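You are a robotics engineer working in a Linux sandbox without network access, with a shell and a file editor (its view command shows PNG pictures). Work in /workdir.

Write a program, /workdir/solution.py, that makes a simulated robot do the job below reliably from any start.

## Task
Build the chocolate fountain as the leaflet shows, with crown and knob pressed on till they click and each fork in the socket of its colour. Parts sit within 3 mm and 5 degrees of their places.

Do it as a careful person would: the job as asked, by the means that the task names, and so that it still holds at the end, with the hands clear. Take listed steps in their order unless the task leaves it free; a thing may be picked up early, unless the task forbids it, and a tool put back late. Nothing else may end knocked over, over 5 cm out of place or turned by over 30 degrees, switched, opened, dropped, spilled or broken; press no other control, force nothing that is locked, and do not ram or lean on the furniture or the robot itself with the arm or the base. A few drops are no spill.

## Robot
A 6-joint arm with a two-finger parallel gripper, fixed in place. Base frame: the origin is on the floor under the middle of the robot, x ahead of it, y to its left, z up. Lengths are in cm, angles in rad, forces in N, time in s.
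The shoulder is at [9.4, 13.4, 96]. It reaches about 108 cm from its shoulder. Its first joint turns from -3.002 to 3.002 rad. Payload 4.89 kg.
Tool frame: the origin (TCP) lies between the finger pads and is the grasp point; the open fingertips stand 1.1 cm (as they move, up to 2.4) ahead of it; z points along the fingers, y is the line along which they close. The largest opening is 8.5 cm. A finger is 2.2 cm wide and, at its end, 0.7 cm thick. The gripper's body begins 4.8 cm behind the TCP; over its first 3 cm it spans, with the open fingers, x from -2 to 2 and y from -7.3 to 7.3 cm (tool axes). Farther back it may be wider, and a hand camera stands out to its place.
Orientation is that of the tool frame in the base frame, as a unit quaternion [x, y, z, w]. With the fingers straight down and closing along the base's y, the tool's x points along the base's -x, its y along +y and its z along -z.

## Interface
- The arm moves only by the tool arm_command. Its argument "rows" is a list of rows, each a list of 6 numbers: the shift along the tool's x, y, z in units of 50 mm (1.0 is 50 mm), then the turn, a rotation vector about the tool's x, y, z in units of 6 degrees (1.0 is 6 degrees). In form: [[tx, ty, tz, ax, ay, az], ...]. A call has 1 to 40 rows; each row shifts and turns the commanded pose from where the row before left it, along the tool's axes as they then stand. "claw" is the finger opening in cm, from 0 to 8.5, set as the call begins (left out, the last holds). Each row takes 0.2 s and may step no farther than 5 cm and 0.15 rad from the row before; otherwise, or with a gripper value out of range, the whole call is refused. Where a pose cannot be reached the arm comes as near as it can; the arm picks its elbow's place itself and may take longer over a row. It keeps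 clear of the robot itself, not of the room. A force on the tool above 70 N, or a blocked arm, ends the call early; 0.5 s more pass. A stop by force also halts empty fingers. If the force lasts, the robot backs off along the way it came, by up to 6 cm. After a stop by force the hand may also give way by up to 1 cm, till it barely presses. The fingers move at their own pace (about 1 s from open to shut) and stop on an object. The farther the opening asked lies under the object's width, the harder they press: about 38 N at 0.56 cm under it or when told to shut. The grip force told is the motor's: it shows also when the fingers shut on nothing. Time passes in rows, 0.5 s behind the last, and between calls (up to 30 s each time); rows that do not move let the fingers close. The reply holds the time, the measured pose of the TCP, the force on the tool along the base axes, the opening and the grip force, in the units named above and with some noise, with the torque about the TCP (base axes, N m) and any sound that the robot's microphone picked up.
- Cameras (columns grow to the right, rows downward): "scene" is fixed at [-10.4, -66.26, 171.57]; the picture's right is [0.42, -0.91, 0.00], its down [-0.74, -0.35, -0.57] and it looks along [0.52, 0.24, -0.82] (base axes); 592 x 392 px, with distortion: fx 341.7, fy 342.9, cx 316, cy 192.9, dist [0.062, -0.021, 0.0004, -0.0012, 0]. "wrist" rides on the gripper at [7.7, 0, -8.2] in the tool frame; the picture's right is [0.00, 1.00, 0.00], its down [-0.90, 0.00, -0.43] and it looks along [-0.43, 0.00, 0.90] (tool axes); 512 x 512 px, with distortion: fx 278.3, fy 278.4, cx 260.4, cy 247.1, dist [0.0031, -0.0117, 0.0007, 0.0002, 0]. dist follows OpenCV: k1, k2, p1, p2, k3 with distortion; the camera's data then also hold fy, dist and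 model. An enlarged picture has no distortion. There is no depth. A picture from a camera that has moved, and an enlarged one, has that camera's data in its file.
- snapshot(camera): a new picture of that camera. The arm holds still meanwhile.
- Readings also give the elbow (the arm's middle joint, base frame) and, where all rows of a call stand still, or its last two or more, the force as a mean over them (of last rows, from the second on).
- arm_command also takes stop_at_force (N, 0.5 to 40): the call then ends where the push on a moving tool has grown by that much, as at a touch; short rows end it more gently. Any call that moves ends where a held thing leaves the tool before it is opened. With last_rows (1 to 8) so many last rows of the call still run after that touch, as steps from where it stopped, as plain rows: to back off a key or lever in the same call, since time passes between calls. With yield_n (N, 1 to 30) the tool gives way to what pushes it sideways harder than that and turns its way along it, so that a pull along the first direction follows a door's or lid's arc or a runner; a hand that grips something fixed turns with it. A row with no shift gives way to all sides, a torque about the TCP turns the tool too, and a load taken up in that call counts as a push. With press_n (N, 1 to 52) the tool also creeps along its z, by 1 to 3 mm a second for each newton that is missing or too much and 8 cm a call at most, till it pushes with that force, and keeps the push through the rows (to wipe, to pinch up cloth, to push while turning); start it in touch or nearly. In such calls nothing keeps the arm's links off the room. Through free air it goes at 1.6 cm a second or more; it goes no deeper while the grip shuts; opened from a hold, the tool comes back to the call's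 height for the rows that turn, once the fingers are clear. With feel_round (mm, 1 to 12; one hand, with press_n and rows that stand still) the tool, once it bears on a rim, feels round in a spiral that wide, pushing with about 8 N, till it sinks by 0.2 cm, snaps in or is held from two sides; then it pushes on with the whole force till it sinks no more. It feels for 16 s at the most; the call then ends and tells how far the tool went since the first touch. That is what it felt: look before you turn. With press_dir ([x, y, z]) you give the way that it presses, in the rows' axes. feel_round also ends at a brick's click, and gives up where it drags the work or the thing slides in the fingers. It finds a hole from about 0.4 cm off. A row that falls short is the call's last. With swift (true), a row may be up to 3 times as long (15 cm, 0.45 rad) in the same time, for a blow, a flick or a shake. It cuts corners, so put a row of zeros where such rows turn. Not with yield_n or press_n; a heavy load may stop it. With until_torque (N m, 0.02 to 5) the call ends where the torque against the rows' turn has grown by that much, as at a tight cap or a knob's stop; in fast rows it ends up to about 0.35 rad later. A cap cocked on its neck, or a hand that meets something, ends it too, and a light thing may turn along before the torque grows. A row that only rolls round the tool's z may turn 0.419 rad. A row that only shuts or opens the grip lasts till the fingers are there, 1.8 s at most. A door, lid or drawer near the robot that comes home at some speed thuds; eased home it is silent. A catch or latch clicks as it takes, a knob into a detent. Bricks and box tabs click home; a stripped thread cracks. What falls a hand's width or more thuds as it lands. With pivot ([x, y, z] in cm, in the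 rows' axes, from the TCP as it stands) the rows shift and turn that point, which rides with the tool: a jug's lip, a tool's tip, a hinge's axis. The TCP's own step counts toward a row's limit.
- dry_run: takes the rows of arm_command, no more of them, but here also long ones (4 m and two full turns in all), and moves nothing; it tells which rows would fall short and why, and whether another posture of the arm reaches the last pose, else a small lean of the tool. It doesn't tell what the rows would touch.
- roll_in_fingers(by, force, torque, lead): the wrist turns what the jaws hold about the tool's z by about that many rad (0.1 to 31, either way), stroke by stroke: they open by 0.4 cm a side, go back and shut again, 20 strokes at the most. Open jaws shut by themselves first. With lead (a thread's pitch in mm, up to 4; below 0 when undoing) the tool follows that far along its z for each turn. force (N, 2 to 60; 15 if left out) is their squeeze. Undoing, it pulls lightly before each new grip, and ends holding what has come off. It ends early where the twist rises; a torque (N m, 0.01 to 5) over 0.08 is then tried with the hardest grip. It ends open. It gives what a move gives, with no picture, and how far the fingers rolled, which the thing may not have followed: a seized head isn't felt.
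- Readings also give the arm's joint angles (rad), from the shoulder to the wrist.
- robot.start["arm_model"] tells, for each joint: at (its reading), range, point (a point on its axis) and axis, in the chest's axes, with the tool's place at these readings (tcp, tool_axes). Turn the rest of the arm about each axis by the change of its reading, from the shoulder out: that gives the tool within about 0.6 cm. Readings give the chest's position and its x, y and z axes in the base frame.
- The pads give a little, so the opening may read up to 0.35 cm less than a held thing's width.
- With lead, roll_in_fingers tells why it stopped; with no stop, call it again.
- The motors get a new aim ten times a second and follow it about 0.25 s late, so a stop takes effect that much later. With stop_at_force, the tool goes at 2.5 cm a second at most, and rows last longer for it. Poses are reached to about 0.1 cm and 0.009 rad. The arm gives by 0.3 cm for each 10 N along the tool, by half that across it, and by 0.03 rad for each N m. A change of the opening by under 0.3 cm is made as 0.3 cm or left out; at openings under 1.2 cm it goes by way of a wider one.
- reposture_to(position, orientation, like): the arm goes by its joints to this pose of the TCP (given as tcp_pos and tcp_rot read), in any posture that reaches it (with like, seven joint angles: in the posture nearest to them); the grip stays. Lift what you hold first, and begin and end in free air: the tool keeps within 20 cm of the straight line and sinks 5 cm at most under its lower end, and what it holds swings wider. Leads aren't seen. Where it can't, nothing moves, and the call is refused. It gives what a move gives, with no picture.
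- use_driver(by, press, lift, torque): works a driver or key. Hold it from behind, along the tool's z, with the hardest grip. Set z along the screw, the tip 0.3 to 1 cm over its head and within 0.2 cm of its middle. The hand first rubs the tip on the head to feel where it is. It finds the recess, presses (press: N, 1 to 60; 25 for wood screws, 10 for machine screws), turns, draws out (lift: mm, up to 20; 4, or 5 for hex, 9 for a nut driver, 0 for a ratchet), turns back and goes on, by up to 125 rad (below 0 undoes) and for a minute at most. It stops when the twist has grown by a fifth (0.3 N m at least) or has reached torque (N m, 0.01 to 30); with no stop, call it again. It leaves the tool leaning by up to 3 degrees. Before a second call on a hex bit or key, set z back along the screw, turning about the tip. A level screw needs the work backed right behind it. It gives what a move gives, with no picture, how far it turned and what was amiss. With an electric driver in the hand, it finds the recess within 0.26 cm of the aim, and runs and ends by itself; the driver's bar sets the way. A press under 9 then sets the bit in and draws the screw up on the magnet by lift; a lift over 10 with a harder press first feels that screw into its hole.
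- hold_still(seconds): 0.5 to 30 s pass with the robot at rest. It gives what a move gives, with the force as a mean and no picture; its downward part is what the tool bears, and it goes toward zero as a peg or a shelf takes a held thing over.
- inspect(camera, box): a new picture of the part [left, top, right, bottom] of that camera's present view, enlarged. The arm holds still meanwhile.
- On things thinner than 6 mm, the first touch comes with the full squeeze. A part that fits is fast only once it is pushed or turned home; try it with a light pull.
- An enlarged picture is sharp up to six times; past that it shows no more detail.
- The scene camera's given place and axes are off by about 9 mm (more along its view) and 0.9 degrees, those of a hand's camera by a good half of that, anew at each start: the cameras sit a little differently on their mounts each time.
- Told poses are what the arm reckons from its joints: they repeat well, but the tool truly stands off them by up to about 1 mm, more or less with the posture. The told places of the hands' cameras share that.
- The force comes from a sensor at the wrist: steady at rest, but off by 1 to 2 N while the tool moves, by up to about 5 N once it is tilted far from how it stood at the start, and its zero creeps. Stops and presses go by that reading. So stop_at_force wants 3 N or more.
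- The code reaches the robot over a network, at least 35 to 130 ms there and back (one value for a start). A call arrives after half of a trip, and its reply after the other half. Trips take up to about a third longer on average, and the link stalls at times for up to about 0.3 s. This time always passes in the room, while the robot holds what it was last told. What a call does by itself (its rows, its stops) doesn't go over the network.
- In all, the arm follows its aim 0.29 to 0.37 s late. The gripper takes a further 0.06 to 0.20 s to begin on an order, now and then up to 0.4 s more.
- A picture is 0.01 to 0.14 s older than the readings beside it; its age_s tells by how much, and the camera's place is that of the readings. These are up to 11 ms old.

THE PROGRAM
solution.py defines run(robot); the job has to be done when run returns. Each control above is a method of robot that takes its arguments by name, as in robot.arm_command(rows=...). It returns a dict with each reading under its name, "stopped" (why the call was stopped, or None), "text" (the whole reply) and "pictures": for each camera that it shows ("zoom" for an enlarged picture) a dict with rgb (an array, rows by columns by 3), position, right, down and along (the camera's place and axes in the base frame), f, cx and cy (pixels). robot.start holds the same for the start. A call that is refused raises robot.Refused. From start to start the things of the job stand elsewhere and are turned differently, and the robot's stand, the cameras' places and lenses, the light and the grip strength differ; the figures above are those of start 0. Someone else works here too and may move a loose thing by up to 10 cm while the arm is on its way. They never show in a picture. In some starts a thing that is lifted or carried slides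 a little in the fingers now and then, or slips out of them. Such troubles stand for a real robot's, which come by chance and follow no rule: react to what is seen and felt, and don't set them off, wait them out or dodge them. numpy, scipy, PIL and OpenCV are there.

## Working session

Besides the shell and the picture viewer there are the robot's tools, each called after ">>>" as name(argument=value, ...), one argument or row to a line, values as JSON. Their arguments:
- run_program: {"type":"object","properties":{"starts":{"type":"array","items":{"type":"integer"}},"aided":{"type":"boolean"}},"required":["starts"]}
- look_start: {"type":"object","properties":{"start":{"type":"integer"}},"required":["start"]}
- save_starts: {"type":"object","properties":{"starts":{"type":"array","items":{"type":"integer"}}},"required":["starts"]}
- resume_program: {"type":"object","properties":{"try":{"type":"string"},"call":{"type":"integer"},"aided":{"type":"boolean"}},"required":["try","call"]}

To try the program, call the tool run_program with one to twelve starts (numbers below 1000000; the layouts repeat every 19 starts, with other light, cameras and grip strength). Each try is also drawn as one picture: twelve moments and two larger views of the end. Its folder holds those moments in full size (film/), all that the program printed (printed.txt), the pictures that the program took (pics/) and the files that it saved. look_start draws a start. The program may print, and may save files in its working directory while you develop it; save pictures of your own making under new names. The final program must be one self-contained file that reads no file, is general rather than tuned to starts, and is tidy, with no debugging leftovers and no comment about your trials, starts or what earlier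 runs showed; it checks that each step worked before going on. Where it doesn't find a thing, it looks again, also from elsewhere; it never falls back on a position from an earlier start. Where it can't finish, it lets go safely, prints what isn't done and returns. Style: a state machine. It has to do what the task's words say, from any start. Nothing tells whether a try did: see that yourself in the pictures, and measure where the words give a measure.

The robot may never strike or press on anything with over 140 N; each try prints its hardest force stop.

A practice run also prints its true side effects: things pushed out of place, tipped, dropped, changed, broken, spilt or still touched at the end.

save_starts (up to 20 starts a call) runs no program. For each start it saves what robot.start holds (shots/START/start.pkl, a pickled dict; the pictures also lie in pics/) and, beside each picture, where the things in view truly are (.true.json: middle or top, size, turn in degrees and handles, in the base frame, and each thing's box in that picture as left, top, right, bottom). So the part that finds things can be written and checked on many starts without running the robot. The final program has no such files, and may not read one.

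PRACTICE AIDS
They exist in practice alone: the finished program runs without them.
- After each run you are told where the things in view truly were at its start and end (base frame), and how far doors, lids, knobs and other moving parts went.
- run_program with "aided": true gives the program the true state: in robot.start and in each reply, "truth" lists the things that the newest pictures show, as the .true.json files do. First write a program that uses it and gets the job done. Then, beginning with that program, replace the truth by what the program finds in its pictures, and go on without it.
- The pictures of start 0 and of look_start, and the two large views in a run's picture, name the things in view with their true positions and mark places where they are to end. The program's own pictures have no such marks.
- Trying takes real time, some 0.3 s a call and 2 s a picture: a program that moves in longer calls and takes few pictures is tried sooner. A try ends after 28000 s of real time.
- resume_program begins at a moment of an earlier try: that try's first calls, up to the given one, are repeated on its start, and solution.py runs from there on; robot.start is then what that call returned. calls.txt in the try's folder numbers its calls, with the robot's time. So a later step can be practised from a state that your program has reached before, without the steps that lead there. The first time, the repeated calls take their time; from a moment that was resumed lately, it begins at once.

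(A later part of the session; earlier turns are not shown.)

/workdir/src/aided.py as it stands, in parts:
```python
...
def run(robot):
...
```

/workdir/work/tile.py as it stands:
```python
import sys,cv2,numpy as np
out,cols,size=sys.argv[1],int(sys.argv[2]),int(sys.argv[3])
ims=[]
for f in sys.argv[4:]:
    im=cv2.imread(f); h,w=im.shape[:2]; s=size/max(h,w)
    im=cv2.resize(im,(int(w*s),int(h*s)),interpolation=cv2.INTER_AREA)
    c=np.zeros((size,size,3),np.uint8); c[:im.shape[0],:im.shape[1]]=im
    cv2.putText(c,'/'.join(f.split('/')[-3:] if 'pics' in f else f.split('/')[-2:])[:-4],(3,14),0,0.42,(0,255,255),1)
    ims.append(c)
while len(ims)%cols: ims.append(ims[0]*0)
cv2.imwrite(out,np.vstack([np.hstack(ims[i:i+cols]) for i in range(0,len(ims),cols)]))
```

>>> run_program(
  starts=[22,29,30,31,32,33,34,35,36,37,38,42],
  aided=true,
)

```text
start 22: the program ran to its end; ended at 475 s after 274 calls; force stops 0; side effects: none; picture: runs/012_start22/film.png
truly, at the start (base frame, cm): fountain base middle [41.3, -55.8, 77.5], turned -135.0 degrees; fountain basin middle [69.1, -46.5, 75.7], turned -113.0 degrees; auger middle [27.8, -66.3, 81.0], turned -99.0 degrees; fountain column middle [23.1, -76.0, 81.1], turned -39.0 degrees; large tier middle [50.0, -84.5, 75.2], turned 167.0 degrees; medium tier middle [83.0, -33.5, 75.2], turned -90.0 degrees; small tier middle [97.9, -24.2, 75.2], turned 2.0 degrees; green dipping fork middle [58.3, -26.5, 76.0], turned -156.0 degrees; red dipping fork middle [54.6, -28.1, 76.0], turned -156.0 degrees; blue dipping fork middle [51.0, -29.8, 76.0], turned -156.0 degrees; yellow dipping fork middle [47.2, -31.5, 76.0], turned -156.0 degrees; fountain crown middle [67.9, -10.5, 75.1],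 turned 4.0 degrees; speed knob middle [80.4, -7.8, 74.9], turned 146.0 degrees; fork rest middle [52.8, -29.2, 74.9], turned -156.0 degrees
truly, at the end (base frame, cm): fountain base middle [41.3, -55.8, 77.5], turned -135.0 degrees; fountain basin middle [43.2, -57.8, 80.2], turned -132.0 degrees; auger middle [43.2, -57.7, 85.6], turned -89.0 degrees; fountain column middle [43.2, -57.7, 85.9], turned -18.0 degrees; large tier middle [43.2, -57.7, 83.8], turned 171.0 degrees; medium tier middle [43.2, -57.8, 87.0], turned -130.0 degrees; small tier middle [43.2, -57.8, 90.0], turned -47.0 degrees; green dipping fork middle [32.5, -54.3, 81.7], turned 75.0 degrees; red dipping fork middle [44.9, -47.0, 81.7], turned -33.0 degrees; blue dipping fork middle [32.4, -59.5, 81.7], turned 125.0 degrees; yellow dipping fork middle [39.8, -47.0, 81.7], turned -25.0 degrees; fountain crown middle [43.2, -57.7, 93.3], turned -40.0 degrees; speed knob middle [35.8, -50.3, 76.9], turned 167.0 degrees; fork rest middle [52.8, -29.2, 74.9], turned -156.0 degrees; auger stand middle [27.8, -66.3, 75.2], turned -99.0 degrees; leaflet middle [79.5, -69.7, 87.3], turned -138.0 degrees

start 29: the program ran to its end; ended at 510 s after 308 calls; force stops 0; side effects: none; picture: runs/012_start29/film.png
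truly, at the start (base frame, cm): fountain base middle [56.4, -48.2, 77.5], turned -129.0 degrees; fountain basin middle [79.5, -35.2, 75.7], turned -137.0 degrees; auger middle [30.1, -47.8, 81.0], turned -138.0 degrees; fountain column middle [44.7, -30.7, 81.1], turned 13.0 degrees; large tier middle [45.5, -68.6, 75.2], turned 145.0 degrees; medium tier middle [91.3, -20.5, 75.2], turned -59.0 degrees; small tier middle [107.7, -15.8, 75.2], turned 64.0 degrees; green dipping fork middle [69.9, -19.6, 76.0], turned -165.0 degrees; red dipping fork middle [66.0, -20.7, 76.0], turned -165.0 degrees; blue dipping fork middle [62.2, -21.7, 76.0], turned -165.0 degrees; yellow dipping fork middle [58.2, -22.7, 76.0], turned -165.0 degrees; fountain crown middle [86.2, 1.0, 75.1], turned -118.0 degrees; speed knob middle [79.8, -13.5, 74.9], turned 40.0 degrees; fork rest middle [64.1, -21.4, 74.9], turned -165.0 degrees
truly, at the end (base frame, cm): fountain base middle [56.4, -48.2, 77.5], turned -129.0 degrees; fountain basin middle [79.6, -34.3, 75.7], turned -138.0 degrees; auger middle [58.5, -49.9, 85.6], turned -117.0 degrees; fountain column middle [58.5, -49.9, 85.6], turned 11.0 degrees; large tier middle [58.5, -50.0, 83.5], turned 171.0 degrees; medium tier middle [58.5, -49.9, 86.7], turned -89.0 degrees; small tier middle [58.4, -49.9, 89.7], turned 20.0 degrees; green dipping fork middle [47.4, -47.7, 81.7], turned -1.0 degrees; red dipping fork middle [59.1, -39.0, 81.7], turned -84.0 degrees; blue dipping fork middle [47.9, -52.7, 81.7], turned 176.0 degrees; yellow dipping fork middle [54.0, -39.6, 81.7], turned -68.0 degrees; fountain crown middle [58.5, -49.9, 93.0], turned -158.0 degrees; speed knob middle [50.3, -43.3, 76.9], turned -31.0 degrees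; fork rest middle [63.9, -21.4, 74.9], turned -165.0 degrees; leaflet middle [87.9, -59.1, 87.3], turned -141.0 degrees; auger stand middle [30.1, -47.8, 75.2], turned -138.0 degrees

start 30: the program ran to its end; ended at 325 s after 198 calls; force stops 0; side effects: fountain blue is still touched; picture: runs/012_start30/film.png
truly, at the start (base frame, cm): fountain base middle [46.9, -65.1, 77.5], turned -23.0 degrees; fountain basin middle [66.1, -49.4, 75.7], turned -131.0 degrees; auger middle [21.5, -59.2, 81.0], turned -121.0 degrees; fountain column middle [30.7, -53.1, 81.1], turned -144.0 degrees; large tier middle [33.7, -86.0, 75.2], turned 135.0 degrees; medium tier middle [79.6, -40.8, 75.2], turned -131.0 degrees; small tier middle [94.5, -38.6, 75.2], turned -64.0 degrees; green dipping fork middle [48.3, -31.7, 76.0], turned -133.0 degrees; red dipping fork middle [45.6, -34.6, 76.0], turned -133.0 degrees; blue dipping fork middle [42.9, -37.6, 76.0], turned -133.0 degrees; yellow dipping fork middle [40.0, -40.6, 76.0], turned -133.0 degrees; fountain crown middle [87.0, -25.6, 75.1], turned 143.0 degrees; speed knob middle [73.4, -16.9, 74.9], turned 103.0 degrees; fork rest middle [44.3, -36.3, 74.9], turned -133.0 degrees; auger stand middle [21.5, -59.2, 75.2], turned -121.0 degrees
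truly, at the end (base frame, cm): fountain base middle [46.9, -65.1, 77.5], turned -23.0 degrees; fountain basin middle [47.9, -62.7, 80.2], turned -150.0 degrees; fountain column middle [47.9, -62.7, 85.9], turned -132.0 degrees; large tier middle [47.9, -62.7, 83.8], turned 140.0 degrees; medium tier middle [47.9, -62.7, 87.0], turned -150.0 degrees; small tier middle [47.9, -62.6, 90.0], turned -103.0 degrees; green dipping fork middle [48.4, -31.7, 76.0], turned -133.0 degrees; red dipping fork middle [45.6, -34.6, 76.0], turned -133.0 degrees; blue dipping fork middle [42.9, -37.5, 79.0], turned -133.0 degrees; yellow dipping fork middle [40.2, -40.5, 76.0], turned -133.0 degrees; fountain crown middle [47.9, -62.7, 93.3], turned 103.0 degrees; speed knob middle [43.8, -72.3, 76.9], turned 73.0 degrees; fork rest middle [44.4, -36.3, 74.9], turned -133.0 degrees; auger stand middle [21.5, -59.2, 75.2], turned -121.0 degrees

start 31: the program ran to its end; ended at 435 s after 265 calls; force stops 0; side effects: none; picture: runs/012_start31/film.png
truly, at the start (base frame, cm): fountain base middle [48.5, -43.5, 77.5], turned 134.0 degrees; fountain basin middle [69.5, -54.6, 75.7], turned -127.0 degrees; auger middle [55.2, -59.7, 81.0], turned -126.0 degrees; fountain column middle [28.9, -67.0, 81.1], turned -39.0 degrees; large tier middle [37.0, -76.2, 75.2], turned 59.0 degrees; medium tier middle [89.7, -38.9, 75.2], turned 94.0 degrees; small tier middle [92.5, -17.1, 75.2], turned -146.0 degrees; red dipping fork middle [73.9, -21.4, 76.0], turned -144.0 degrees; yellow dipping fork middle [67.3, -26.1, 76.0], turned -144.0 degrees; fountain crown middle [100.7, -8.8, 75.1], turned 67.0 degrees; speed knob middle [78.2, -30.7, 74.9],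 turned 153.0 degrees; auger stand middle [55.2, -59.7, 75.2], turned -126.0 degrees
truly, at the end (base frame, cm): fountain base middle [48.5, -43.5, 77.5], turned 134.0 degrees; fountain basin middle [46.5, -45.4, 80.2], turned -139.0 degrees; auger middle [46.5, -45.4, 85.6], turned -126.0 degrees; fountain column middle [46.5, -45.4, 85.9], turned -20.0 degrees; large tier middle [46.6, -45.4, 83.8], turned 79.0 degrees; medium tier middle [46.6, -45.4, 87.0], turned 63.0 degrees; small tier middle [46.5, -45.4, 90.0], turned 175.0 degrees; green dipping fork middle [50.1, -34.7, 81.7], turned -54.0 degrees; red dipping fork middle [57.2, -47.2, 81.7], turned -87.0 degrees; blue dipping fork middle [45.0, -34.6, 81.7], turned -14.0 degrees; yellow dipping fork middle [57.3, -42.2, 81.7], turned -97.0 degrees; fountain crown middle [46.5, -45.4, 93.3], turned 21.0 degrees; speed knob middle [54.1, -38.0, 76.9], turned 173.0 degrees; auger stand middle [55.2, -59.7, 75.2], turned -126.0 degrees; fork rest middle [72.4, -22.7, 74.9], turned -144.0 degrees; leaflet middle [81.2, -74.1, 87.3], turned -131.0 degrees

start 32: the program ran to its end; ended at 446 s after 272 calls; force stops 0; side effects: none; picture: runs/012_start32/film.png
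truly, at the start (base frame, cm): fountain base middle [35.8, -52.5, 77.5], turned 53.0 degrees; fountain basin middle [62.0, -44.8, 75.7], turned -54.0 degrees; auger middle [16.6, -58.3, 81.0], turned -113.0 degrees; fountain column middle [20.7, -74.1, 81.1], turned 85.0 degrees; large tier middle [40.1, -80.7, 75.2], turned -40.0 degrees; medium tier middle [83.1, -31.1, 75.2], turned -19.0 degrees; small tier middle [90.5, -18.4, 75.2], turned -27.0 degrees; green dipping fork middle [60.0, -21.8, 76.0], turned -162.0 degrees; red dipping fork middle [56.2, -23.0, 76.0], turned -162.0 degrees; blue dipping fork middle [52.4, -24.2, 76.0], turned -162.0 degrees; yellow dipping fork middle [48.5, -25.5, 76.0], turned -162.0 degrees; fountain crown middle [75.3, -11.5, 75.1], turned -143.0 degrees; speed knob middle [72.2, -17.3, 74.9], turned 55.0 degrees; fork rest middle [54.3, -23.8, 74.9], turned -162.0 degrees
truly, at the end (base frame, cm): fountain base middle [35.8, -52.5, 77.5], turned 53.0 degrees; fountain basin middle [33.6, -50.9, 80.2], turned -64.0 degrees; auger middle [33.6, -50.8, 85.6], turned -103.0 degrees; fountain column middle [33.6, -50.9, 85.9], turned 106.0 degrees; large tier middle [33.6, -50.9, 83.8], turned -48.0 degrees; medium tier middle [33.6, -50.9, 87.0], turned -59.0 degrees; small tier middle [33.7, -50.9, 90.0], turned -86.0 degrees; green dipping fork middle [44.7, -52.7, 81.7], turned -104.0 degrees; red dipping fork middle [33.4, -61.8, 81.7], turned 167.0 degrees; blue dipping fork middle [44.0, -47.7, 81.7], turned -84.0 degrees; yellow dipping fork middle [38.4, -61.1, 81.7], turned 153.0 degrees; fountain crown middle [33.6, -50.9, 93.3], turned 169.0 degrees; speed knob middle [42.0, -57.2, 76.9], turned 15.0 degrees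; auger stand middle [16.6, -58.3, 75.2], turned -113.0 degrees; leaflet middle [72.7, -68.9, 87.3], turned -132.0 degrees

start 33: the program ran to its end; ended at 542 s after 343 calls; force stops 0; side effects: none; picture: runs/012_start33/film.png
truly, at the start (base frame, cm): fountain base middle [41.3, -39.4, 77.5], turned -127.0 degrees; fountain basin middle [69.3, -32.1, 75.7], turned -146.0 degrees; auger middle [18.5, -44.1, 81.0], turned -167.0 degrees; fountain column middle [13.8, -55.7, 81.1], turned 73.0 degrees; large tier middle [33.6, -64.7, 75.2], turned 60.0 degrees; medium tier middle [77.6, -15.7, 75.2], turned 47.0 degrees; small tier middle [70.7, 3.8, 75.2], turned -153.0 degrees; green dipping fork middle [61.0, -17.6, 76.0], turned -156.0 degrees; red dipping fork middle [57.3, -19.3, 76.0], turned -156.0 degrees; blue dipping fork middle [53.7, -20.9, 76.0], turned -156.0 degrees; yellow dipping fork middle [49.9, -22.7, 76.0], turned -156.0 degrees; fountain crown middle [68.1, -6.7, 75.1], turned -128.0 degrees; speed knob middle [92.5, -18.7, 74.9], turned -76.0 degrees; fork rest middle [55.5, -20.3, 74.9], turned -156.0 degrees
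truly, at the end (base frame, cm): fountain base middle [41.3, -39.4, 77.5], turned -127.0 degrees; fountain basin middle [43.4, -41.0, 80.2], turned -167.0 degrees; auger middle [43.5, -41.0, 85.6], turned -137.0 degrees; fountain column middle [43.5, -41.1, 85.9], turned 113.0 degrees; large tier middle [43.5, -41.1, 83.8], turned 90.0 degrees; medium tier middle [43.5, -41.1, 87.0], turned 2.0 degrees; small tier middle [43.5, -41.1, 90.0], turned 150.0 degrees; green dipping fork middle [32.4, -39.1, 81.7], turned 99.0 degrees; red dipping fork middle [43.6, -30.1, 81.7], turned -37.0 degrees; blue dipping fork middle [33.0, -44.2, 81.7], turned 126.0 degrees; yellow dipping fork middle [38.7, -30.8, 81.7], turned -26.0 degrees; fountain crown middle [43.5, -41.1, 93.3], turned -168.0 degrees; speed knob middle [35.1, -34.7, 76.9], turned -46.0 degrees; fork rest middle [55.4, -20.4, 74.9], turned -156.0 degrees; auger stand middle [18.5, -44.1, 75.2], turned -167.0 degrees; leaflet middle [77.7, -54.2, 87.3], turned -136.0 degrees

start 34: the program ran to its end; ended at 444 s after 266 calls; force stops 0; side effects: none; picture: runs/012_start34/film.png
truly, at the start (base frame, cm): fountain base middle [47.5, -44.9, 77.5], turned -2.0 degrees; fountain basin middle [73.2, -32.4, 75.7], turned -134.0 degrees; auger middle [29.0, -62.9, 81.0], turned -136.0 degrees; fountain column middle [18.2, -58.0, 81.1], turned 127.0 degrees; large tier middle [36.9, -74.6, 75.2], turned 147.0 degrees; medium tier middle [88.6, -23.8, 75.2], turned 146.0 degrees; small tier middle [98.7, -32.3, 75.2], turned 21.0 degrees; green dipping fork middle [63.5, -15.3, 76.0], turned -119.0 degrees; red dipping fork middle [61.5, -18.8, 76.0], turned -119.0 degrees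; blue dipping fork middle [59.6, -22.2, 76.0], turned -119.0 degrees; yellow dipping fork middle [57.6, -25.8, 76.0], turned -119.0 degrees; fountain crown middle [71.5, -10.6, 75.1], turned -148.0 degrees; speed knob middle [91.9, -12.7, 74.9], turned 86.0 degrees; auger stand middle [29.0, -62.9, 75.2], turned -136.0 degrees
truly, at the end (base frame, cm): fountain base middle [47.5, -44.9, 77.5], turned -2.0 degrees; fountain basin middle [47.6, -42.2, 80.2], turned -156.0 degrees; auger middle [47.6, -42.2, 85.6], turned -116.0 degrees; fountain column middle [47.7, -42.2, 85.9], turned 157.0 degrees; large tier middle [47.7, -42.2, 83.8], turned -137.0 degrees; medium tier middle [47.6, -42.2, 87.0], turned 138.0 degrees; small tier middle [47.7, -42.2, 90.0], turned -8.0 degrees; green dipping fork middle [52.5, -52.4, 81.7], turned 176.0 degrees; red dipping fork middle [38.6, -48.3, 81.7], turned 116.0 degrees; blue dipping fork middle [56.2, -49.0, 81.7], turned -74.0 degrees; yellow dipping fork middle [42.1, -51.9, 81.7], turned 178.0 degrees; fountain crown middle [47.7, -42.2, 93.3], turned 173.0 degrees; speed knob middle [47.2, -52.7, 76.9], turned 64.0 degrees; auger stand middle [29.0, -62.9, 75.2], turned -136.0 degrees; leaflet middle [76.5, -60.0, 87.3], turned -132.0 degrees; fork rest middle [60.9, -20.3, 74.9], turned -119.0 degrees

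start 35: the program ran to its end; ended at 465 s after 262 calls; force stops 0; side effects: none; picture: runs/012_start35/film.png
truly, at the start (base frame, cm): fountain base middle [55.0, -59.2, 77.5], turned 34.0 degrees; fountain basin middle [74.0, -39.0, 75.7], turned -136.0 degrees; auger middle [33.5, -51.8, 81.0], turned -97.0 degrees; fountain column middle [19.3, -64.9, 81.1], turned 80.0 degrees; large tier middle [48.4, -84.4, 75.2], turned -22.0 degrees; medium tier middle [100.7, -39.7, 75.2], turned 169.0 degrees; small tier middle [73.0, -13.1, 75.2], turned 151.0 degrees; green dipping fork middle [63.8, -19.3, 76.0], turned -128.0 degrees; red dipping fork middle [61.3, -22.4, 76.0], turned -128.0 degrees; blue dipping fork middle [58.8, -25.6, 76.0], turned -128.0 degrees; yellow dipping fork middle [56.3, -28.8, 76.0], turned -128.0 degrees; fountain crown middle [88.6, -14.3, 75.1], turned -43.0 degrees; speed knob middle [41.9, -34.8, 74.9], turned -173.0 degrees; auger stand middle [33.5, -51.8, 75.2], turned -97.0 degrees
truly, at the end (base frame, cm): fountain base middle [55.0, -59.2, 77.5], turned 34.0 degrees; fountain basin middle [53.5, -57.0, 80.2], turned -157.0 degrees; fountain column middle [53.5, -57.0, 85.9], turned 109.0 degrees; large tier middle [53.5, -57.0, 83.8], turned -11.0 degrees; medium tier middle [53.5, -57.0, 87.0], turned 129.0 degrees; small tier middle [53.5, -56.9, 90.0], turned 112.0 degrees; green dipping fork middle [63.3, -62.4, 81.7], turned 134.0 degrees; red dipping fork middle [59.6, -23.6, 76.0], turned 52.0 degrees; blue dipping fork middle [64.4, -57.5, 81.7], turned -44.0 degrees; yellow dipping fork middle [54.6, -68.1, 81.7], turned 125.0 degrees; fountain crown middle [53.5, -57.0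, 93.3], turned -83.0 degrees; speed knob middle [59.3, -65.7, 76.9], turned 137.0 degrees; fork rest middle [60.2, -24.1, 74.9], turned -128.0 degrees

start 36: the program ran to its end; ended at 479 s after 270 calls; force stops 0; side effects: none; picture: runs/012_start36/film.png
truly, at the start (base frame, cm): fountain base middle [54.8, -51.1, 77.5], turned 11.0 degrees; fountain basin middle [79.8, -34.4, 75.7], turned -134.0 degrees; auger middle [29.8, -62.5, 81.0], turned -146.0 degrees; fountain column middle [24.4, -68.4, 81.1], turned -105.0 degrees; large tier middle [40.9, -76.7, 75.2], turned 106.0 degrees; medium tier middle [93.9, -14.9, 75.2], turned -37.0 degrees; small tier middle [79.0, -7.9, 75.2], turned 114.0 degrees; green dipping fork middle [67.4, -13.4, 76.0], turned -135.0 degrees; red dipping fork middle [64.6, -16.3, 76.0], turned -135.0 degrees; blue dipping fork middle [61.8, -19.1, 76.0], turned -135.0 degrees; yellow dipping fork middle [58.9, -22.1, 76.0], turned -135.0 degrees; fountain crown middle [103.4, -34.9, 75.1], turned 172.0 degrees; speed knob middle [83.9, -0.9, 74.9], turned -127.0 degrees; auger stand middle [29.8, -62.5, 75.2], turned -146.0 degrees
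truly, at the end (base frame, cm): fountain base middle [54.8, -51.1, 77.5], turned 11.0 degrees; fountain basin middle [54.3, -48.5, 80.2], turned -155.0 degrees; auger middle [54.3, -48.5, 85.6], turned -126.0 degrees; fountain column middle [54.3, -48.4, 85.9], turned -75.0 degrees; large tier middle [54.4, -48.4, 83.8], turned 117.0 degrees; medium tier middle [54.3, -48.4, 87.0], turned -77.0 degrees; small tier middle [54.3, -48.4, 90.0], turned 74.0 degrees; green dipping fork middle [61.3, -57.3, 81.7], turned 146.0 degrees; red dipping fork middle [46.9, -56.4, 81.7], turned 126.0 degrees; blue dipping fork middle [64.2, -53.0, 81.7], turned -54.0 degrees; yellow dipping fork middle [51.1, -59.3, 81.7], turned 144.0 degrees; fountain crown middle [54.3, -48.4, 93.3], turned 143.0 degrees; speed knob middle [56.4, -58.7, 76.9], turned -177.0 degrees; auger stand middle [29.8, -62.5, 75.2], turned -146.0 degrees; leaflet middle [86.0, -61.0, 87.3], turned -128.0 degrees

start 37: the program ran to its end; ended at 467 s after 272 calls; force stops 0; side effects: none; picture: runs/012_start37/film.png
truly, at the start (base frame, cm): fountain base middle [47.5, -48.1, 77.5], turned -140.0 degrees; fountain basin middle [68.8, -36.0, 75.7], turned -125.0 degrees; auger middle [22.2, -44.0, 81.0], turned -131.0 degrees; fountain column middle [11.4, -72.7, 81.1], turned 71.0 degrees; large tier middle [35.9, -66.6, 75.2], turned -110.0 degrees; medium tier middle [75.4, -9.2, 75.2], turned -115.0 degrees; small tier middle [92.4, -17.3, 75.2], turned -70.0 degrees; green dipping fork middle [63.4, -12.5, 76.0], turned -137.0 degrees; red dipping fork middle [60.5, -15.2, 76.0], turned -137.0 degrees; blue dipping fork middle [57.6, -17.9, 76.0], turned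 -137.0 degrees; yellow dipping fork middle [54.6, -20.8, 76.0], turned -137.0 degrees; fountain crown middle [65.2, -3.8, 75.1], turned -112.0 degrees; speed knob middle [46.4, -27.3, 74.9], turned -166.0 degrees; fork rest middle [59.1, -16.8, 74.9], turned -137.0 degrees; auger stand middle [22.2, -44.0, 75.2], turned -131.0 degrees
truly, at the end (base frame, cm): fountain base middle [47.5, -48.1, 77.5], turned -140.0 degrees; fountain basin middle [49.1, -50.2, 80.2], turned -140.0 degrees; auger middle [49.2, -50.2, 85.6], turned -101.0 degrees; fountain column middle [49.2, -50.2, 85.9], turned 111.0 degrees; large tier middle [49.3, -50.2, 83.8], turned -92.0 degrees; medium tier middle [49.2, -50.2, 87.0], turned -152.0 degrees; small tier middle [49.2, -50.2, 90.0], turned -113.0 degrees; green dipping fork middle [38.8, -45.8, 81.7], turned 77.0 degrees; red dipping fork middle [51.9, -39.6, 81.7], turned -34.0 degrees; blue dipping fork middle [38.4, -50.9, 81.7], turned 115.0 degrees; yellow dipping fork middle [46.8, -39.1, 81.7], turned -23.0 degrees; fountain crown middle [49.2, -50.2, 93.3], turned -162.0 degrees; speed knob middle [42.5, -42.2, 76.9], turned -36.0 degrees; fork rest middle [59.3, -16.7, 74.9], turned -137.0 degrees; leaflet middle [67.0, -68.2, 87.3], turned -134.0 degrees; auger stand middle [22.2, -44.0, 75.2], turned -131.0 degrees

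start 38: the program ran to its end; ended at 481 s after 296 calls; force stops 0; side effects: none; picture: runs/012_start38/film.png
truly, at the start (base frame, cm): fountain base middle [48.3, -46.9, 77.5], turned 46.0 degrees; fountain basin middle [71.4, -37.4, 75.7], turned -136.0 degrees; auger middle [32.6, -62.2, 81.0], turned -110.0 degrees; fountain column middle [25.1, -51.2, 81.1], turned -26.0 degrees; large tier middle [25.1, -76.8, 75.2], turned 97.0 degrees; medium tier middle [80.1, -24.2, 75.2], turned 143.0 degrees; small tier middle [90.4, -17.3, 75.2], turned -31.0 degrees; green dipping fork middle [60.3, -12.3, 76.0], turned -114.0 degrees; red dipping fork middle [58.6, -16.0, 76.0], turned -114.0 degrees; blue dipping fork middle [57.0, -19.6, 76.0], turned -114.0 degrees; yellow dipping fork middle [55.3, -23.4, 76.0], turned -114.0 degrees; fountain crown middle [75.5, -13.3, 75.1], turned -142.0 degrees; speed knob middle [34.3, -32.7, 74.9], turned -149.0 degrees; fork rest middle [57.9, -18.0, 74.9], turned -114.0 degrees
truly, at the end (base frame, cm): fountain base middle [48.3, -46.9, 77.5], turned 46.0 degrees; fountain basin middle [46.3, -45.0, 80.2], turned -164.0 degrees; auger middle [46.4, -45.0, 85.6], turned -90.0 degrees; fountain column middle [46.3, -45.0, 85.9], turned -6.0 degrees; large tier middle [46.3, -45.0, 83.8], turned 126.0 degrees; medium tier middle [46.4, -45.0, 87.0], turned 114.0 degrees; small tier middle [46.4, -45.0, 90.0], turned -71.0 degrees; green dipping fork middle [57.1, -48.3, 81.7], turned 176.0 degrees; red dipping fork middle [44.8, -55.8, 81.7], turned 168.0 degrees; blue dipping fork middle [57.2, -43.1, 81.7], turned -84.0 degrees; yellow dipping fork middle [50.0, -55.7, 81.7],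 turned 168.0 degrees; fountain crown middle [46.3, -45.0, 93.3], turned 178.0 degrees; auger stand middle [32.6, -62.2, 75.2], turned -110.0 degrees; leaflet middle [70.0, -72.5, 87.3], turned -136.0 degrees

start 42: the program ran to its end; ended at 450 s after 271 calls; force stops 0; side effects: none; picture: runs/012_start42/film.png
truly, at the start (base frame, cm): fountain base middle [36.4, -58.6, 77.5], turned 138.0 degrees; fountain basin middle [67.2, -45.6, 75.7], turned -133.0 degrees; auger middle [25.4, -71.4, 81.0], turned -108.0 degrees; fountain column middle [13.3, -87.7, 81.1], turned 10.0 degrees; large tier middle [34.4, -86.8, 75.2], turned 76.0 degrees; medium tier middle [85.2, -17.2, 75.2], turned 4.0 degrees; small tier middle [60.5, -20.9, 75.2], turned -81.0 degrees; green dipping fork middle [54.3, -33.8, 76.0], turned -125.0 degrees; red dipping fork middle [52.0, -37.1, 76.0], turned -125.0 degrees; blue dipping fork middle [49.7, -40.4, 76.0], turned -125.0 degrees; yellow dipping fork middle [47.3, -43.7, 76.0], turned -125.0 degrees; fountain crown middle [78.8, -38.7, 75.1], turned 50.0 degrees; speed knob middle [94.8, -51.7, 74.9], turned -169.0 degrees; fork rest middle [50.9, -38.9, 74.9], turned -125.0 degrees
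truly, at the end (base frame, cm): fountain base middle [36.4, -58.6, 77.5], turned 138.0 degrees; fountain basin middle [34.6, -60.7, 80.2], turned -143.0 degrees; auger middle [34.5, -60.6, 85.6], turned -98.0 degrees; fountain column middle [34.5, -60.7, 85.9], turned 19.0 degrees; large tier middle [34.4, -60.7, 83.8], turned 74.0 degrees; medium tier middle [34.5, -60.7, 87.0], turned -55.0 degrees; small tier middle [34.4, -60.7, 90.0], turned -131.0 degrees; green dipping fork middle [37.4, -49.7, 81.7], turned -54.0 degrees; red dipping fork middle [45.4, -61.8, 81.7], turned -96.0 degrees; blue dipping fork middle [32.4, -50.0, 81.7], turned -15.0 degrees; yellow dipping fork middle [45.1, -56.7, 81.7], turned -106.0 degrees; fountain crown middle [34.5, -60.7, 93.3], turned 10.0 degrees; speed knob middle [41.6, -52.9, 76.9], turned 175.0 degrees; leaflet middle [71.3, -70.7, 87.3], turned -135.0 degrees; auger stand middle [25.4, -71.4, 75.2], turned -108.0 degrees; fork rest middle [50.9, -38.9, 74.9], turned -125.0 degrees
```

```bash
cd /workdir && grep -E "TROUBLE|MOVED|SLID|TIPPED|touched" runs/012_start*/log.txt -H | sed 's/runs.012_start//; s/log.txt//' | grep -vE "SLID \[-?0\.[012][0-9]*, -?0\.[01][0-9]*, -?0\.[012][0-9]*\]" | cut -c1-170; for s in 29 33 38; do echo == $s; grep -A16 -E "== fountain basin" runs/012_start$s/log.txt | cut -c1-170 | head -24; done
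```

```text
22/:[60 106s] SLID [0.25, -0.16, -0.58]
29/:[60 99s] TROUBLE the arm was stopped on its way (stopped in row 7: the held thing left the tool; the commanded pose is now the measured one) [] 0.0 [79.25, -32.0, 90.
29/:[76 118s] TROUBLE the arm was stopped on its way (stopped in row 6: the held thing left the tool; the commanded pose is now the measured one) [] 0.0 [79.19, -31.9, 88
29/:[89 135s] TROUBLE the arm was stopped on its way (stopped in row 4: the held thing left the tool; the commanded pose is now the measured one) [] 0.0 [83.35, -27.85, 8
29/:[127 186s] SLID [-0.66, 0.67, -2.48]
30/:[59 101s] SLID [0.17, 0.07, -0.41]
30/:[195 322s] TROUBLE there is no clear way for the arm [] 1.27 [40.99, -35.75, 80.62]
31/:[61 95s] SLID [0.06, 0.14, -0.75]
32/:[60 97s] SLID [0.06, 0.12, -0.53]
33/:[56 94s] TROUBLE the arm was stopped on its way (stopped in row 4: the held thing left the tool; the commanded pose is now the measured one) [] 0.0 [73.19, -25.32, 81
33/:[69 110s] TROUBLE the arm was stopped on its way (stopped in row 4: the held thing left the tool; the commanded pose is now the measured one) [] 0.0 [73.28, -25.02, 8
33/:[87 131s] SLID [0.14, 0.1, -0.32]
33/:[144 221s] TROUBLE the arm was stopped on its way (stopped in row 4: the held thing left the tool; the commanded pose is now the measured one) [] 3.72 [33.55, -64.63,
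33/:[159 240s] TROUBLE the arm was stopped on its way (stopped in row 9: the held thing left the tool; the commanded pose is now the measured one) ['thud'] 0.96 [35.17, -
33/:[211 320s] MOVED late [2.7, 4.1, 0.0]
34/:[60 100s] SLID [0.16, 0.22, -0.43]
35/:[59 105s] SLID [0.09, 0.16, -0.44]
35/:[256 459s] TROUBLE the arm was stopped on its way (stopped in row 4: the held thing left the tool; the commanded pose is now the measured one) [] 0.0 [56.11, -19.6, 9
36/:[61 111s] SLID [0.01, 0.21, -0.41]
37/:[59 98s] SLID [0.04, 0.02, -0.36]
38/:[25 42s] MOVED late [-2.9, -5.3, 0.0]
38/:[62 102s] TROUBLE the arm was stopped on its way (stopped in row 5: the held thing left the tool; the commanded pose is now the measured one) [] 0.0 [69.49, -29.48, 8
38/:[80 123s] SLID [0.2, 0.11, -0.61]
42/:[60 105s] SLID [-0.05, 0.17, -0.5]
== 29
[49 82s] == fountain basin
[49 82s] plan 0.533 0 0.004 0.529 [0.01]
[57 95s]   inhand gripped [0.14, 0.04, -0.0] tilt 0 expected 0 w 0.28 []
[59 97s]   inhand lifted [0.14, 0.06, 0.4] tilt 4 expected 1 w 0.24 []
[60 99s] TROUBLE the arm was stopped on its way (stopped in row 7: the held thing left the tool; the commanded pose is now the measured one) [] 0.0 [79.25, -32.0, 90.95]
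[63 101s] {'name': 'fountain basin', 'centre': [79.4, -35.0, 75.7], 'size': [15.8, 15.8, 3.4], 'yaw': -138.0, 'tilt': 0, 'foot_top_z': [74.0, 77.4]}
[64 102s] == fountain basin
[64 102s] plan 0.534 0 0.005 0.529 [0.01]
[73 115s]   inhand gripped [0.05, 0.09, -0.0] tilt 0 expected 0 w 0.28 []
[75 116s]   inhand lifted [-0.0, 0.11, 0.47] tilt 4 expected 1 w 0.24 []
[76 118s] TROUBLE the arm was stopped on its way (stopped in row 6: the held thing left the tool; the commanded pose is now the measured one) [] 0.0 [79.19, -31.9, 88.11]
[79 120s] {'name': 'fountain basin', 'centre': [79.5, -34.7, 75.7], 'size': [15.8, 15.8, 3.4], 'yaw': -138.0, 'tilt': 0, 'foot_top_z': [74.0, 77.4]}
[80 122s] == fountain basin
[80 122s] plan 0.536 0 0.007 0.529 [0.01]
[88 133s]   inhand gripped [0.0, -0.0, -0.0] tilt 0 expected 0 w 0.28 []
[89 135s] TROUBLE the arm was stopped on its way (stopped in row 4: the held thing left the tool; the commanded pose is now the measured one) [] 0.0 [83.35, -27.85, 81.53
[92 137s] {'name': 'fountain basin', 'centre': [79.6, -34.3, 75.7], 'size': [15.8, 15.8, 3.4], 'yaw': -138.0, 'tilt': 0, 'foot_top_z': [74.0, 77.4]}
[93 138s] == auger
[93 138s] plan 0.056 0 0.02 0.037 [0.04]
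[101 154s]   inhand gripped [0.0, -0.0, 0.0] tilt 0 expected 0 w 2.24 []
[103 156s]   inhand lifted [-0.02, 0.01, 0.05] tilt 0 expected 0 w 2.24 []
[105 160s]   inhand over [0.04, -0.05, 0.02] tilt 0 expected 0 w 2.24 []
[109 164s]   down True 0.02 [-0.2, 0.1, -0.1] [] 
[109 164s]   inhand down [0.06, -0.03, 0.02] tilt 0 expected 0 w 2.24 []
== 33
[46 77s] == fountain basin
[46 77s] plan 0.553 0 0.012 0.541 [-0.02]
[55 92s]   inhand gripped [0.05, 0.09, -0.0] tilt 0 expected 0 w 0.44 []
[56 94s] TROUBLE the arm was stopped on its way (stopped in row 4: the held thing left the tool; the commanded pose is now the measured one) [] 0.0 [73.19, -25.32, 81.5]
[59 96s] {'name': 'fountain basin', 'centre': [69.4, -31.8, 75.7], 'size': [15.8, 15.8, 3.4], 'yaw': -146.0, 'tilt': 0, 'foot_top_z': [74.0, 77.4]}
[60 98s] == fountain basin
[60 98s] plan 0.551 0 0.01 0.541 [-0.02]
[68 109s]   inhand gripped [-0.0, -0.0, 0.0] tilt 0 expected 0 w 0.48 []
[69 110s] TROUBLE the arm was stopped on its way (stopped in row 4: the held thing left the tool; the commanded pose is now the measured one) [] 0.0 [73.28, -25.02, 81.49
[72 112s] {'name': 'fountain basin', 'centre': [69.5, -31.5, 75.7], 'size': [15.8, 15.8, 3.4], 'yaw': -146.0, 'tilt': 0, 'foot_top_z': [74.0, 77.4]}
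[73 114s] == fountain basin
[73 114s] plan 0.549 0 0.008 0.541 [-0.02]
[81 125s]   inhand gripped [0.05, 0.09, -0.0] tilt 0 expected 0 w 0.44 []
[83 126s]   inhand lifted [0.04, 0.17, 0.3] tilt 4 expected 1 w 0.44 []
[85 131s]   inhand over [-0.01, 0.17, 0.32] tilt 3 expected 0 w 0.44 []
[87 131s] SLID [0.14, 0.1, -0.32]
[91 138s]   down False -0.121 [1.5, 0.7, 3.5] [] 
[91 138s]   inhand down [0.01, 0.17, 0.2] tilt 1 expected 1 w 0.44 []
[94 141s]   RESULT [-0.07, 0.04, 0.0] 0 []
[94 141s] == auger
[94 141s] plan 0.024 0 0.01 0.014 [-0.02]
[104 158s]   inhand gripped [-0.0, 0.0, -0.0] tilt 0 expected 0 w 2.16 []
[106 159s]   inhand lifted [-0.0, 0.01, 0.0] tilt 0 expected 0 w 2.16 []
[108 163s]   inhand over [-0.03, 0.02, 0.01] tilt 0 expected 0 w 2.16 []
== 38
[51 86s] == fountain basin
[51 86s] plan 0.763 0 0.222 0.541 [0.44]
[59 99s]   inhand gripped [-0.05, 0.09, -0.0] tilt 0 expected 0 w 0.4 []
[61 101s]   inhand lifted [-0.03, 0.21, 0.53] tilt 5 expected 1 w 0.35 []
[62 102s] TROUBLE the arm was stopped on its way (stopped in row 5: the held thing left the tool; the commanded pose is now the measured one) [] 0.0 [69.49, -29.48, 85.89
[65 104s] {'name': 'fountain basin', 'centre': [69.6, -36.2, 75.7], 'size': [15.8, 15.8, 3.4], 'yaw': -134.0, 'tilt': 0, 'foot_top_z': [74.0, 77.4]}
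[66 106s] == fountain basin
[66 106s] plan 0.683 0 0.141 0.541 [-0.25]
[74 118s]   inhand gripped [-0.06, 0.13, 0.0] tilt 0 expected 0 w 0.44 []
[76 120s]   inhand lifted [-0.08, 0.21, 0.63] tilt 5 expected 0 w 0.4 []
[78 123s]   inhand over [-0.04, 0.22, 0.62] tilt 5 expected 0 w 0.4 []
[80 123s] SLID [0.2, 0.11, -0.61]
[82 128s]   down False -0.245 [0.7, 0.1, 2.7] [] 
[82 128s]   inhand down [-0.06, 0.2, 0.19] tilt 2 expected 0 w 0.4 []
[85 131s]   RESULT [-0.04, 0.01, 0.0] 0 []
[85 131s] == auger
[85 131s] plan 0.023 0 0.015 0.008 [0.03]
[93 145s]   inhand gripped [-0.02, 0.1, 0.0] tilt 0 expected 0 w 2.24 []
[95 147s]   inhand lifted [-0.03, 0.09, -0.05] tilt 0 expected 0 w 2.24 []
[97 150s]   inhand over [0.02, 0.04, 0.04] tilt 0 expected 0 w 2.24 []
[101 155s]   down True -0.02 [-1.1, -1.1, 2.3] [] 
[101 155s]   inhand down [-0.02, 0.05, -0.02] tilt 0 expected 0 w 2.24 []
[104 158s]   RESULT [0.06, 0.01, -0.0] 0 []
```

```bash
cd /workdir && python3 - <<'E'
import pickle,glob,numpy as np
for d in sorted(glob.glob('runs/01[02]_start*')):
    L=pickle.load(open(d+'/log.pkl','rb'))
    g=[l for l in L if l['args'].get('claw')==0]
    if not g: continue
    print(d[-7:],'F',np.round(np.median([l['finger_force'] for l in g]),1),'w',[l['width'] for l in g][:9])
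for s,ns in ((29,(57,58,60,88,89)),(33,(55,56,143,144,156,157,159)),(35,(253,254,256))):
    L=pickle.load(open(f'runs/012_start{s}/log.pkl','rb'))
    for n in ns:
        l=L[n-1]; print(s,n,l['call'],l['rows'],l.get('t'),l.get('tcp_pos'),l.get('wrist_force'),l.get('moment'),l.get('width'),l.get('finger_force'),l.get('heard'),(l.get('stopped') or '')[:30])
E
grep -A12 "== large" runs/012_start33/log.txt | cut -c1-210 | head -20; grep -A9 "== fountain col" runs/012_start29/log.txt | cut -c1-170;  grep -A9 "== red" runs/012_start35/log.txt | cut -c1-200
```

```text
start21 F 31.6 w [2.41, 0.43, 2.15, 3.23, 5.15, 4.69, 4.03, 5.15, 1.29]
start23 F 40.4 w [2.37, 0.44, 2.2, 3.28, 5.12, 4.6, 4.16, 5.04, 1.27]
start24 F 24.6 w [2.36, 0.28, 2.16, 3.28, 5.08, 4.68, 4.08, 5.16, 1.28]
start25 F 33.6 w [2.39, 0.32, 2.21, 3.19, 5.17, 4.6, 4.03, 5.04, 1.28]
start26 F 22.8 w [2.4, 0.4, 2.21, 3.24, 5.16, 4.51, 4.12, 5.12, 1.27]
start27 F 26.8 w [2.35, 0.47, 2.25, 3.27, 5.15, 4.55, 4.12, 5.15, 1.27]
start28 F 27.6 w [2.36, 0.32, 2.2, 3.28, 5.04, 4.61, 4.12, 5.17, 1.28]
start22 F 28.7 w [2.35, 0.27, 2.21, 3.26, 5.03, 4.52, 4.11, 5.13, 1.29]
start29 F 36.1 w [2.36, 0.28, 0.28, 0.28, 2.24, 3.2, 5.08, 4.64, 4.16]
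start30 F 37.3 w [2.35, 0.32, 2.24, 3.24, 5.08, 4.51, 4.08, 5.13, 1.27]
start31 F 24.6 w [2.35, 0.35, 2.2, 3.28, 5.17, 4.6, 4.11, 5.19, 1.28]
start32 F 26.8 w [2.37, 0.4, 2.2, 3.24, 5.16, 4.68, 4.12, 5.04, 1.27]
start33 F 42.4 w [2.36, 0.44, 0.48, 0.44, 2.16, 3.24, 5.16, 5.16, 5.04]
start34 F 29.4 w [2.35, 0.35, 2.24, 3.28, 5.17, 4.6, 4.16, 5.17, 1.28]
start35 F 38.3 w [2.39, 0.37, 2.16, 3.29, 5.15, 4.65, 4.16, 5.15, 1.29]
start36 F 37.6 w [2.37, 0.38, 2.24, 3.26, 5.09, 4.67, 4.16, 5.15, 1.28]
start37 F 43.4 w [2.42, 0.39, 2.18, 3.28, 4.99, 4.6, 4.17, 5.19, 1.29]
start38 F 20.7 w [2.35, 0.4, 0.44, 2.24, 3.23, 5.13, 4.64, 4.16, 5.04]
start42 F 27.6 w [2.35, 0.43, 2.21, 3.29, 5.11, 4.61, 4.15, 4.99, 1.27]
29 57 arm_command 2 95.2 [83.41, -28.44, 78.48] [0.3, -0.2, 1.6] [-0.32, 0.2, 0.03] 0.28 31.7 None 
29 58 arm_command 4 96.7 [83.39, -28.39, 81.46] [0.0, 0.2, -2.3] [0.09, -0.08, -0.01] 0.24 32.1 None 
29 60 arm_command 15 98.6 [79.25, -32.0, 90.95] [-0.5, 0.1, -0.5] [-0.02, -0.05, 0.0] 0.0 29.9 None stopped in row 7: the held thi
29 88 arm_command 2 133.2 [83.41, -27.89, 78.57] [0.2, 0.0, 0.9] [-0.27, 0.19, -0.02] 0.28 31.8 None 
29 89 arm_command 4 134.8 [83.35, -27.85, 81.53] [-0.2, 0.2, 0.3] [-0.03, -0.03, -0.01] 0.0 26.6 None stopped in row 4: the held thi
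33 55 arm_command 2 92.4 [73.19, -25.35, 78.51] [0.0, 1.3, 2.5] [-0.45, 0.21, -0.03] 0.44 40.4 None 
33 56 arm_command 4 94.2 [73.19, -25.32, 81.5] [0.4, 0.1, 0.0] [-0.02, 0.04, 0.0] 0.0 32.4 None stopped in row 4: the held thi
33 143 arm_command 2 220.1 [33.56, -64.62, 77.66] [0.4, -0.3, 1.4] [0.03, 0.16, 0.01] 5.16 41.2 None 
33 144 arm_command 4 221.4 [33.55, -64.63, 80.67] [1.2, -0.3, 0.4] [0.02, 0.17, 0.01] 3.72 1.5 None stopped in row 4: the held thi
33 156 arm_command 2 235.9 [33.41, -64.58, 77.71] [0.1, 0.4, 2.3] [0.13, 0.0, 0.06] 5.16 41.8 None 
33 157 arm_command 4 237.5 [33.4, -64.59, 80.75] [0.9, -0.1, -0.6] [0.03, 0.1, 0.0] 5.16 41.5 None 
33 159 arm_command 18 240.0 [35.17, -60.33, 101.06] [0.3, 0.8, 0.3] [-0.09, 0.03, -0.01] 0.96 1.4 thud stopped in row 9: the held thi
35 253 arm_command 2 455.5 [59.28, -20.78, 77.56] [0.0, -0.3, 2.0] [0.14, 0.13, 0.02] 1.29 38.7 None 
35 254 arm_command 4 457.2 [59.28, -20.79, 80.5] [0.3, -0.5, 1.3] [0.14, 0.13, -0.02] 1.29 38.7 None 
35 256 arm_command 36 459.0 [56.11, -19.6, 91.44] [0.3, -0.4, 0.6] [0.09, 0.08, -0.02] 0.0 31.3 None stopped in row 4: the held thi
[135 208s] == large tier
[135 208s] plan 33.83 0 0.019 33.812 [0.04]
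[143 220s]   inhand gripped [-0.0, 0.0, -0.1] tilt 0 expected 0 w 5.16 []
[144 221s] TROUBLE the arm was stopped on its way (stopped in row 4: the held thing left the tool; the commanded pose is now the measured one) [] 3.72 [33.55, -64.63, 80.67]
[147 224s] {'name': 'large tier', 'centre': [33.4, -64.6, 75.2], 'size': [11.6, 11.6, 2.5], 'yaw': 60.0, 'tilt': 0, 'foot_top_z': [74.0, 76.5]}
[148 225s] == large tier
[148 225s] plan 33.829 0 0.017 33.812 [0.03]
[156 236s]   inhand gripped [-0.0, 0.0, -0.1] tilt 0 expected 0 w 5.16 []
[158 238s]   inhand lifted [0.01, 0.01, -0.06] tilt 0 expected 0 w 5.16 []
[159 240s] TROUBLE the arm was stopped on its way (stopped in row 9: the held thing left the tool; the commanded pose is now the measured one) ['thud'] 0.96 [35.17, -60.33, 101.06]
[162 242s] {'name': 'large tier', 'centre': [33.4, -64.7, 75.2], 'size': [11.6, 11.6, 2.5], 'yaw': 67.0, 'tilt': 0, 'foot_top_z': [74.0, 76.5]}
[163 243s] == large tier
[163 243s] plan 33.829 0 0.017 33.812 [0.03]
[171 256s]   inhand gripped [-0.0, 0.0, -0.1] tilt 0 expected 0 w 5.04 []
[173 258s]   inhand lifted [0.04, 0.03, -0.02] tilt 0 expected 0 w 5.04 []
[175 262s]   inhand over [0.05, -0.03, -0.03] tilt 0 expected 0 w 5.04 []
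[179 270s]   down False 2.28 [-0.6, -0.4, -0.4] [] 
[179 270s]   inhand down [0.07, -0.02, -0.02] tilt 0 expected 0 w 5.04 []
[182 273s]   RESULT [0.03, -0.06, 0.0] 0 []
[182 273s] == medium tier
[112 167s] == fountain column
[112 167s] plan 16.335 0 0.036 16.299 [-0.07]
[121 181s]   inhand gripped [-0.01, -0.14, -0.0] tilt 0 expected 0 w 3.2 []
[123 182s]   inhand lifted [-0.01, -0.09, 1.98] tilt 0 expected 0 w 3.2 []
[125 186s]   inhand over [0.91, -0.08, 2.49] tilt 8 expected 0 w 3.2 []
[127 186s] SLID [-0.66, 0.67, -2.48]
[130 190s]   down True 13.36 [0.8, -0.7, 2.4] [] 
[131 208s]   felt [-0.02, 0.05, 13.35] None
[133 220s]   down True -0.13 [0.3, -0.2, 1.7] [] 
[133 220s]   inhand down [0.4, -0.1, 2.55] tilt 3 expected 0 w 3.16 []
[245 438s] == red dipping fork
[245 438s] plan 0.974 35 0.03 0.945 [0.06]
[253 456s]   inhand gripped [0.0, -0.0, 0.0] tilt 90 expected 90 w 1.29 []
[255 457s]   inhand lifted [-0.03, 0.01, -0.05] tilt 92 expected 90 w 1.29 []
[256 459s] TROUBLE the arm was stopped on its way (stopped in row 4: the held thing left the tool; the commanded pose is now the measured one) [] 0.0 [56.11, -19.6, 91.44]
[259 461s] {'name': 'red dipping fork', 'centre': [59.6, -23.6, 76.0], 'size': [1.3, 1.3, 10.6], 'yaw': 52.0, 'tilt': 90, 'foot_top_z': [75.3, 76.8]}
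[260 463s] == red dipping fork
[260 463s] plan inf 35 inf 0.945 [-3.13]
[262 464s] cpu 6.375
```

```bash
cd /workdir && python3 - <<'E'
import pickle,glob,subprocess,os
def pics(run,tags):
    L=pickle.load(open(f'runs/{run}/log.pkl','rb')); ns=[l for l in L if l['call'] in('snapshot','inspect')]
    fs=sorted(f for f in glob.glob(f'runs/{run}/pics/*.png') if not os.path.basename(f).startswith('000'))
    assert len(fs)==len(ns),(len(fs),len(ns))
    return [f for f,l in zip(fs,ns) if any(l['tag'].startswith(t) for t in tags)]
f=pics('012_start29',['lifted fountain basin','near fountain basin'])[:2]+pics('012_start29',['held fountain col','lifted fountain col'])+pics('012_start33',['lifted large','near large'])[:3]+pics('012_start33',['lifted fountain basin'])
subprocess.run(['python3','work/tile.py','/tmp/t.png','4','400']+f)
E
```

```text
(no output)
```

View /tmp/t.png

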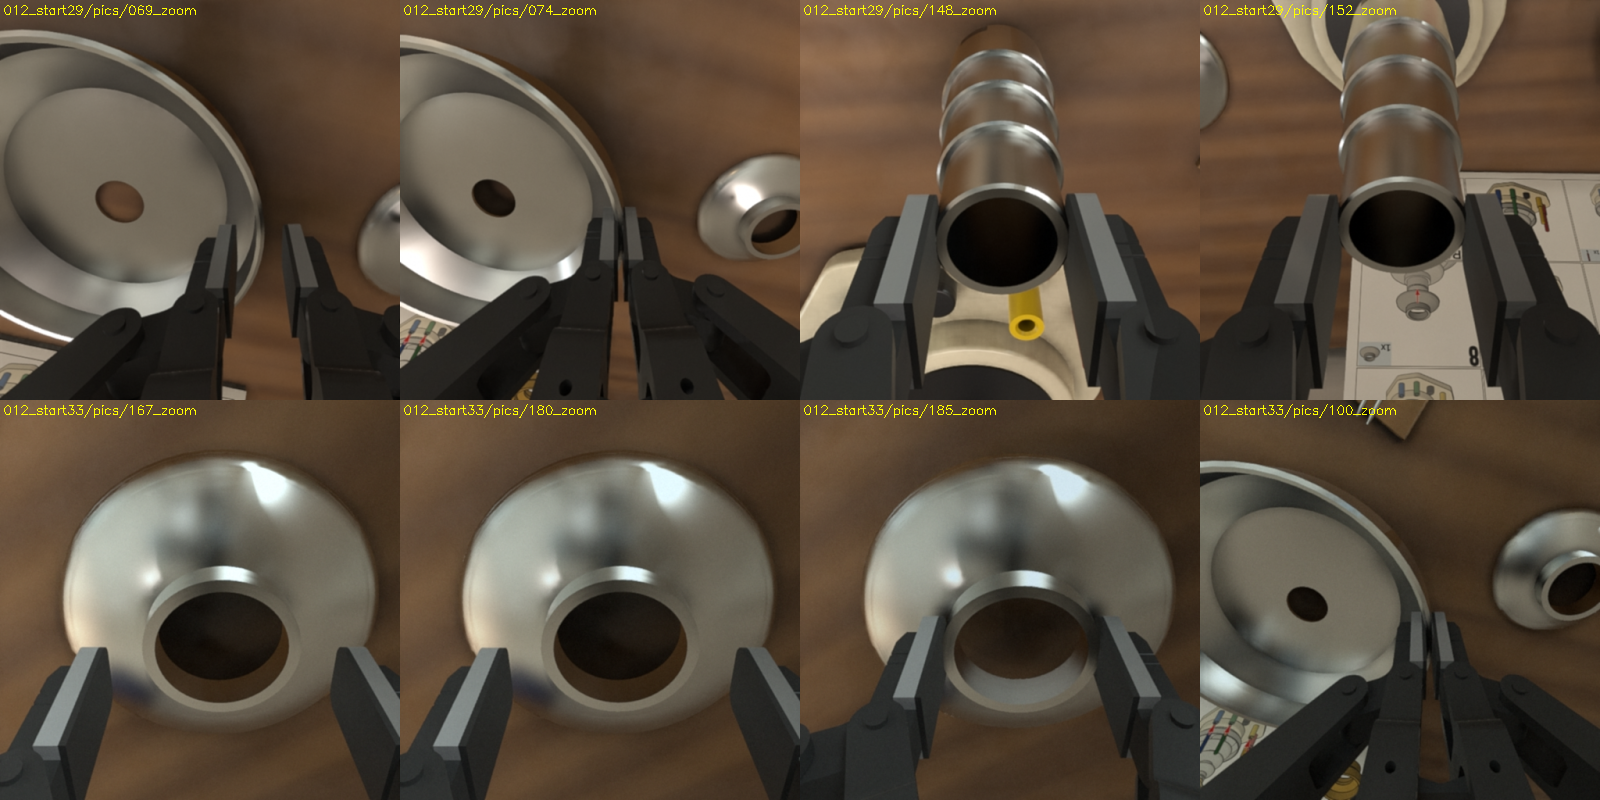

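```bash
cd /workdir
cat runs/012_start29/pics/069_zoom.json; echo; cat runs/012_start29/pics/003_wrist.json | cut -c1-600; echo
cat > work/data.py <<'E'
import pickle,glob,os,json,cv2,numpy as np
RUNS=['runs/009_start20']+[f'runs/010_start{s}' for s in (21,23,24,25,26,27,28)]+sorted(glob.glob('runs/012_start*'))
def load(run):
    """list of dict(tag,file,reading,truth)"""
    L=pickle.load(open(f'{run}/log.pkl','rb'))
    fs=sorted((f for f in glob.glob(f'{run}/pics/*.png') if not os.path.basename(f).startswith('000')),key=lambda f:int(os.path.basename(f).split('_')[0]))
    out=[];last=None;truth={}
    for l in L:
        if 'tcp_pos' in l: last=l
        truth={**truth,**{t['name']:t for t in l.get('truth',[])}}
        if l['call'] in('snapshot','inspect'): out.append(dict(tag=l['tag'],n=l['n'],reading=last,truth=truth,args=l['args']))
    assert len(out)==len(fs),(run,len(out),len(fs))
    for o,f in zip(out,fs): o['file']=f
    return out
def picture(o):
    d=json.load(open(o['file'][:-4]+'.json')); d['rgb']=cv2.imread(o['file'])[...,::-1].copy(); return d
E
python3 - <<'E'
import sys; sys.path.insert(0,'work')
from data import *
import subprocess
fs=[]
for r in RUNS:
    D=load(r); fs.append([o['file'] for o in D if o['tag']=='survey'][4])
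subprocess.run(['python3','work/tile.py','/tmp/t.png','5','340']+fs)
E
```

```text
{"position": [76.69, -24.68, 88.65], "right": [0.5005, 0.8657, 0.0022], "down": [0.7809, -0.4527, 0.4304], "along": [0.3736, -0.2137, -0.9026], "f": 342.9, "cx": 329.0, "cy": 246.9, "age_s": 0.043}
{"position": [57.7, -13.96, 126.19], "right": [0.2601, 0.9656, 0.0006], "down": [0.9613, -0.259, 0.0944], "along": [0.0913, -0.024, -0.9956], "f": 278.3, "cx": 260.4, "cy": 247.1, "fy": 278.4, "dist": [0.0031, -0.0117, 0.0007, 0.0002, 0], "model": "radial", "age_s": 0.042}
```

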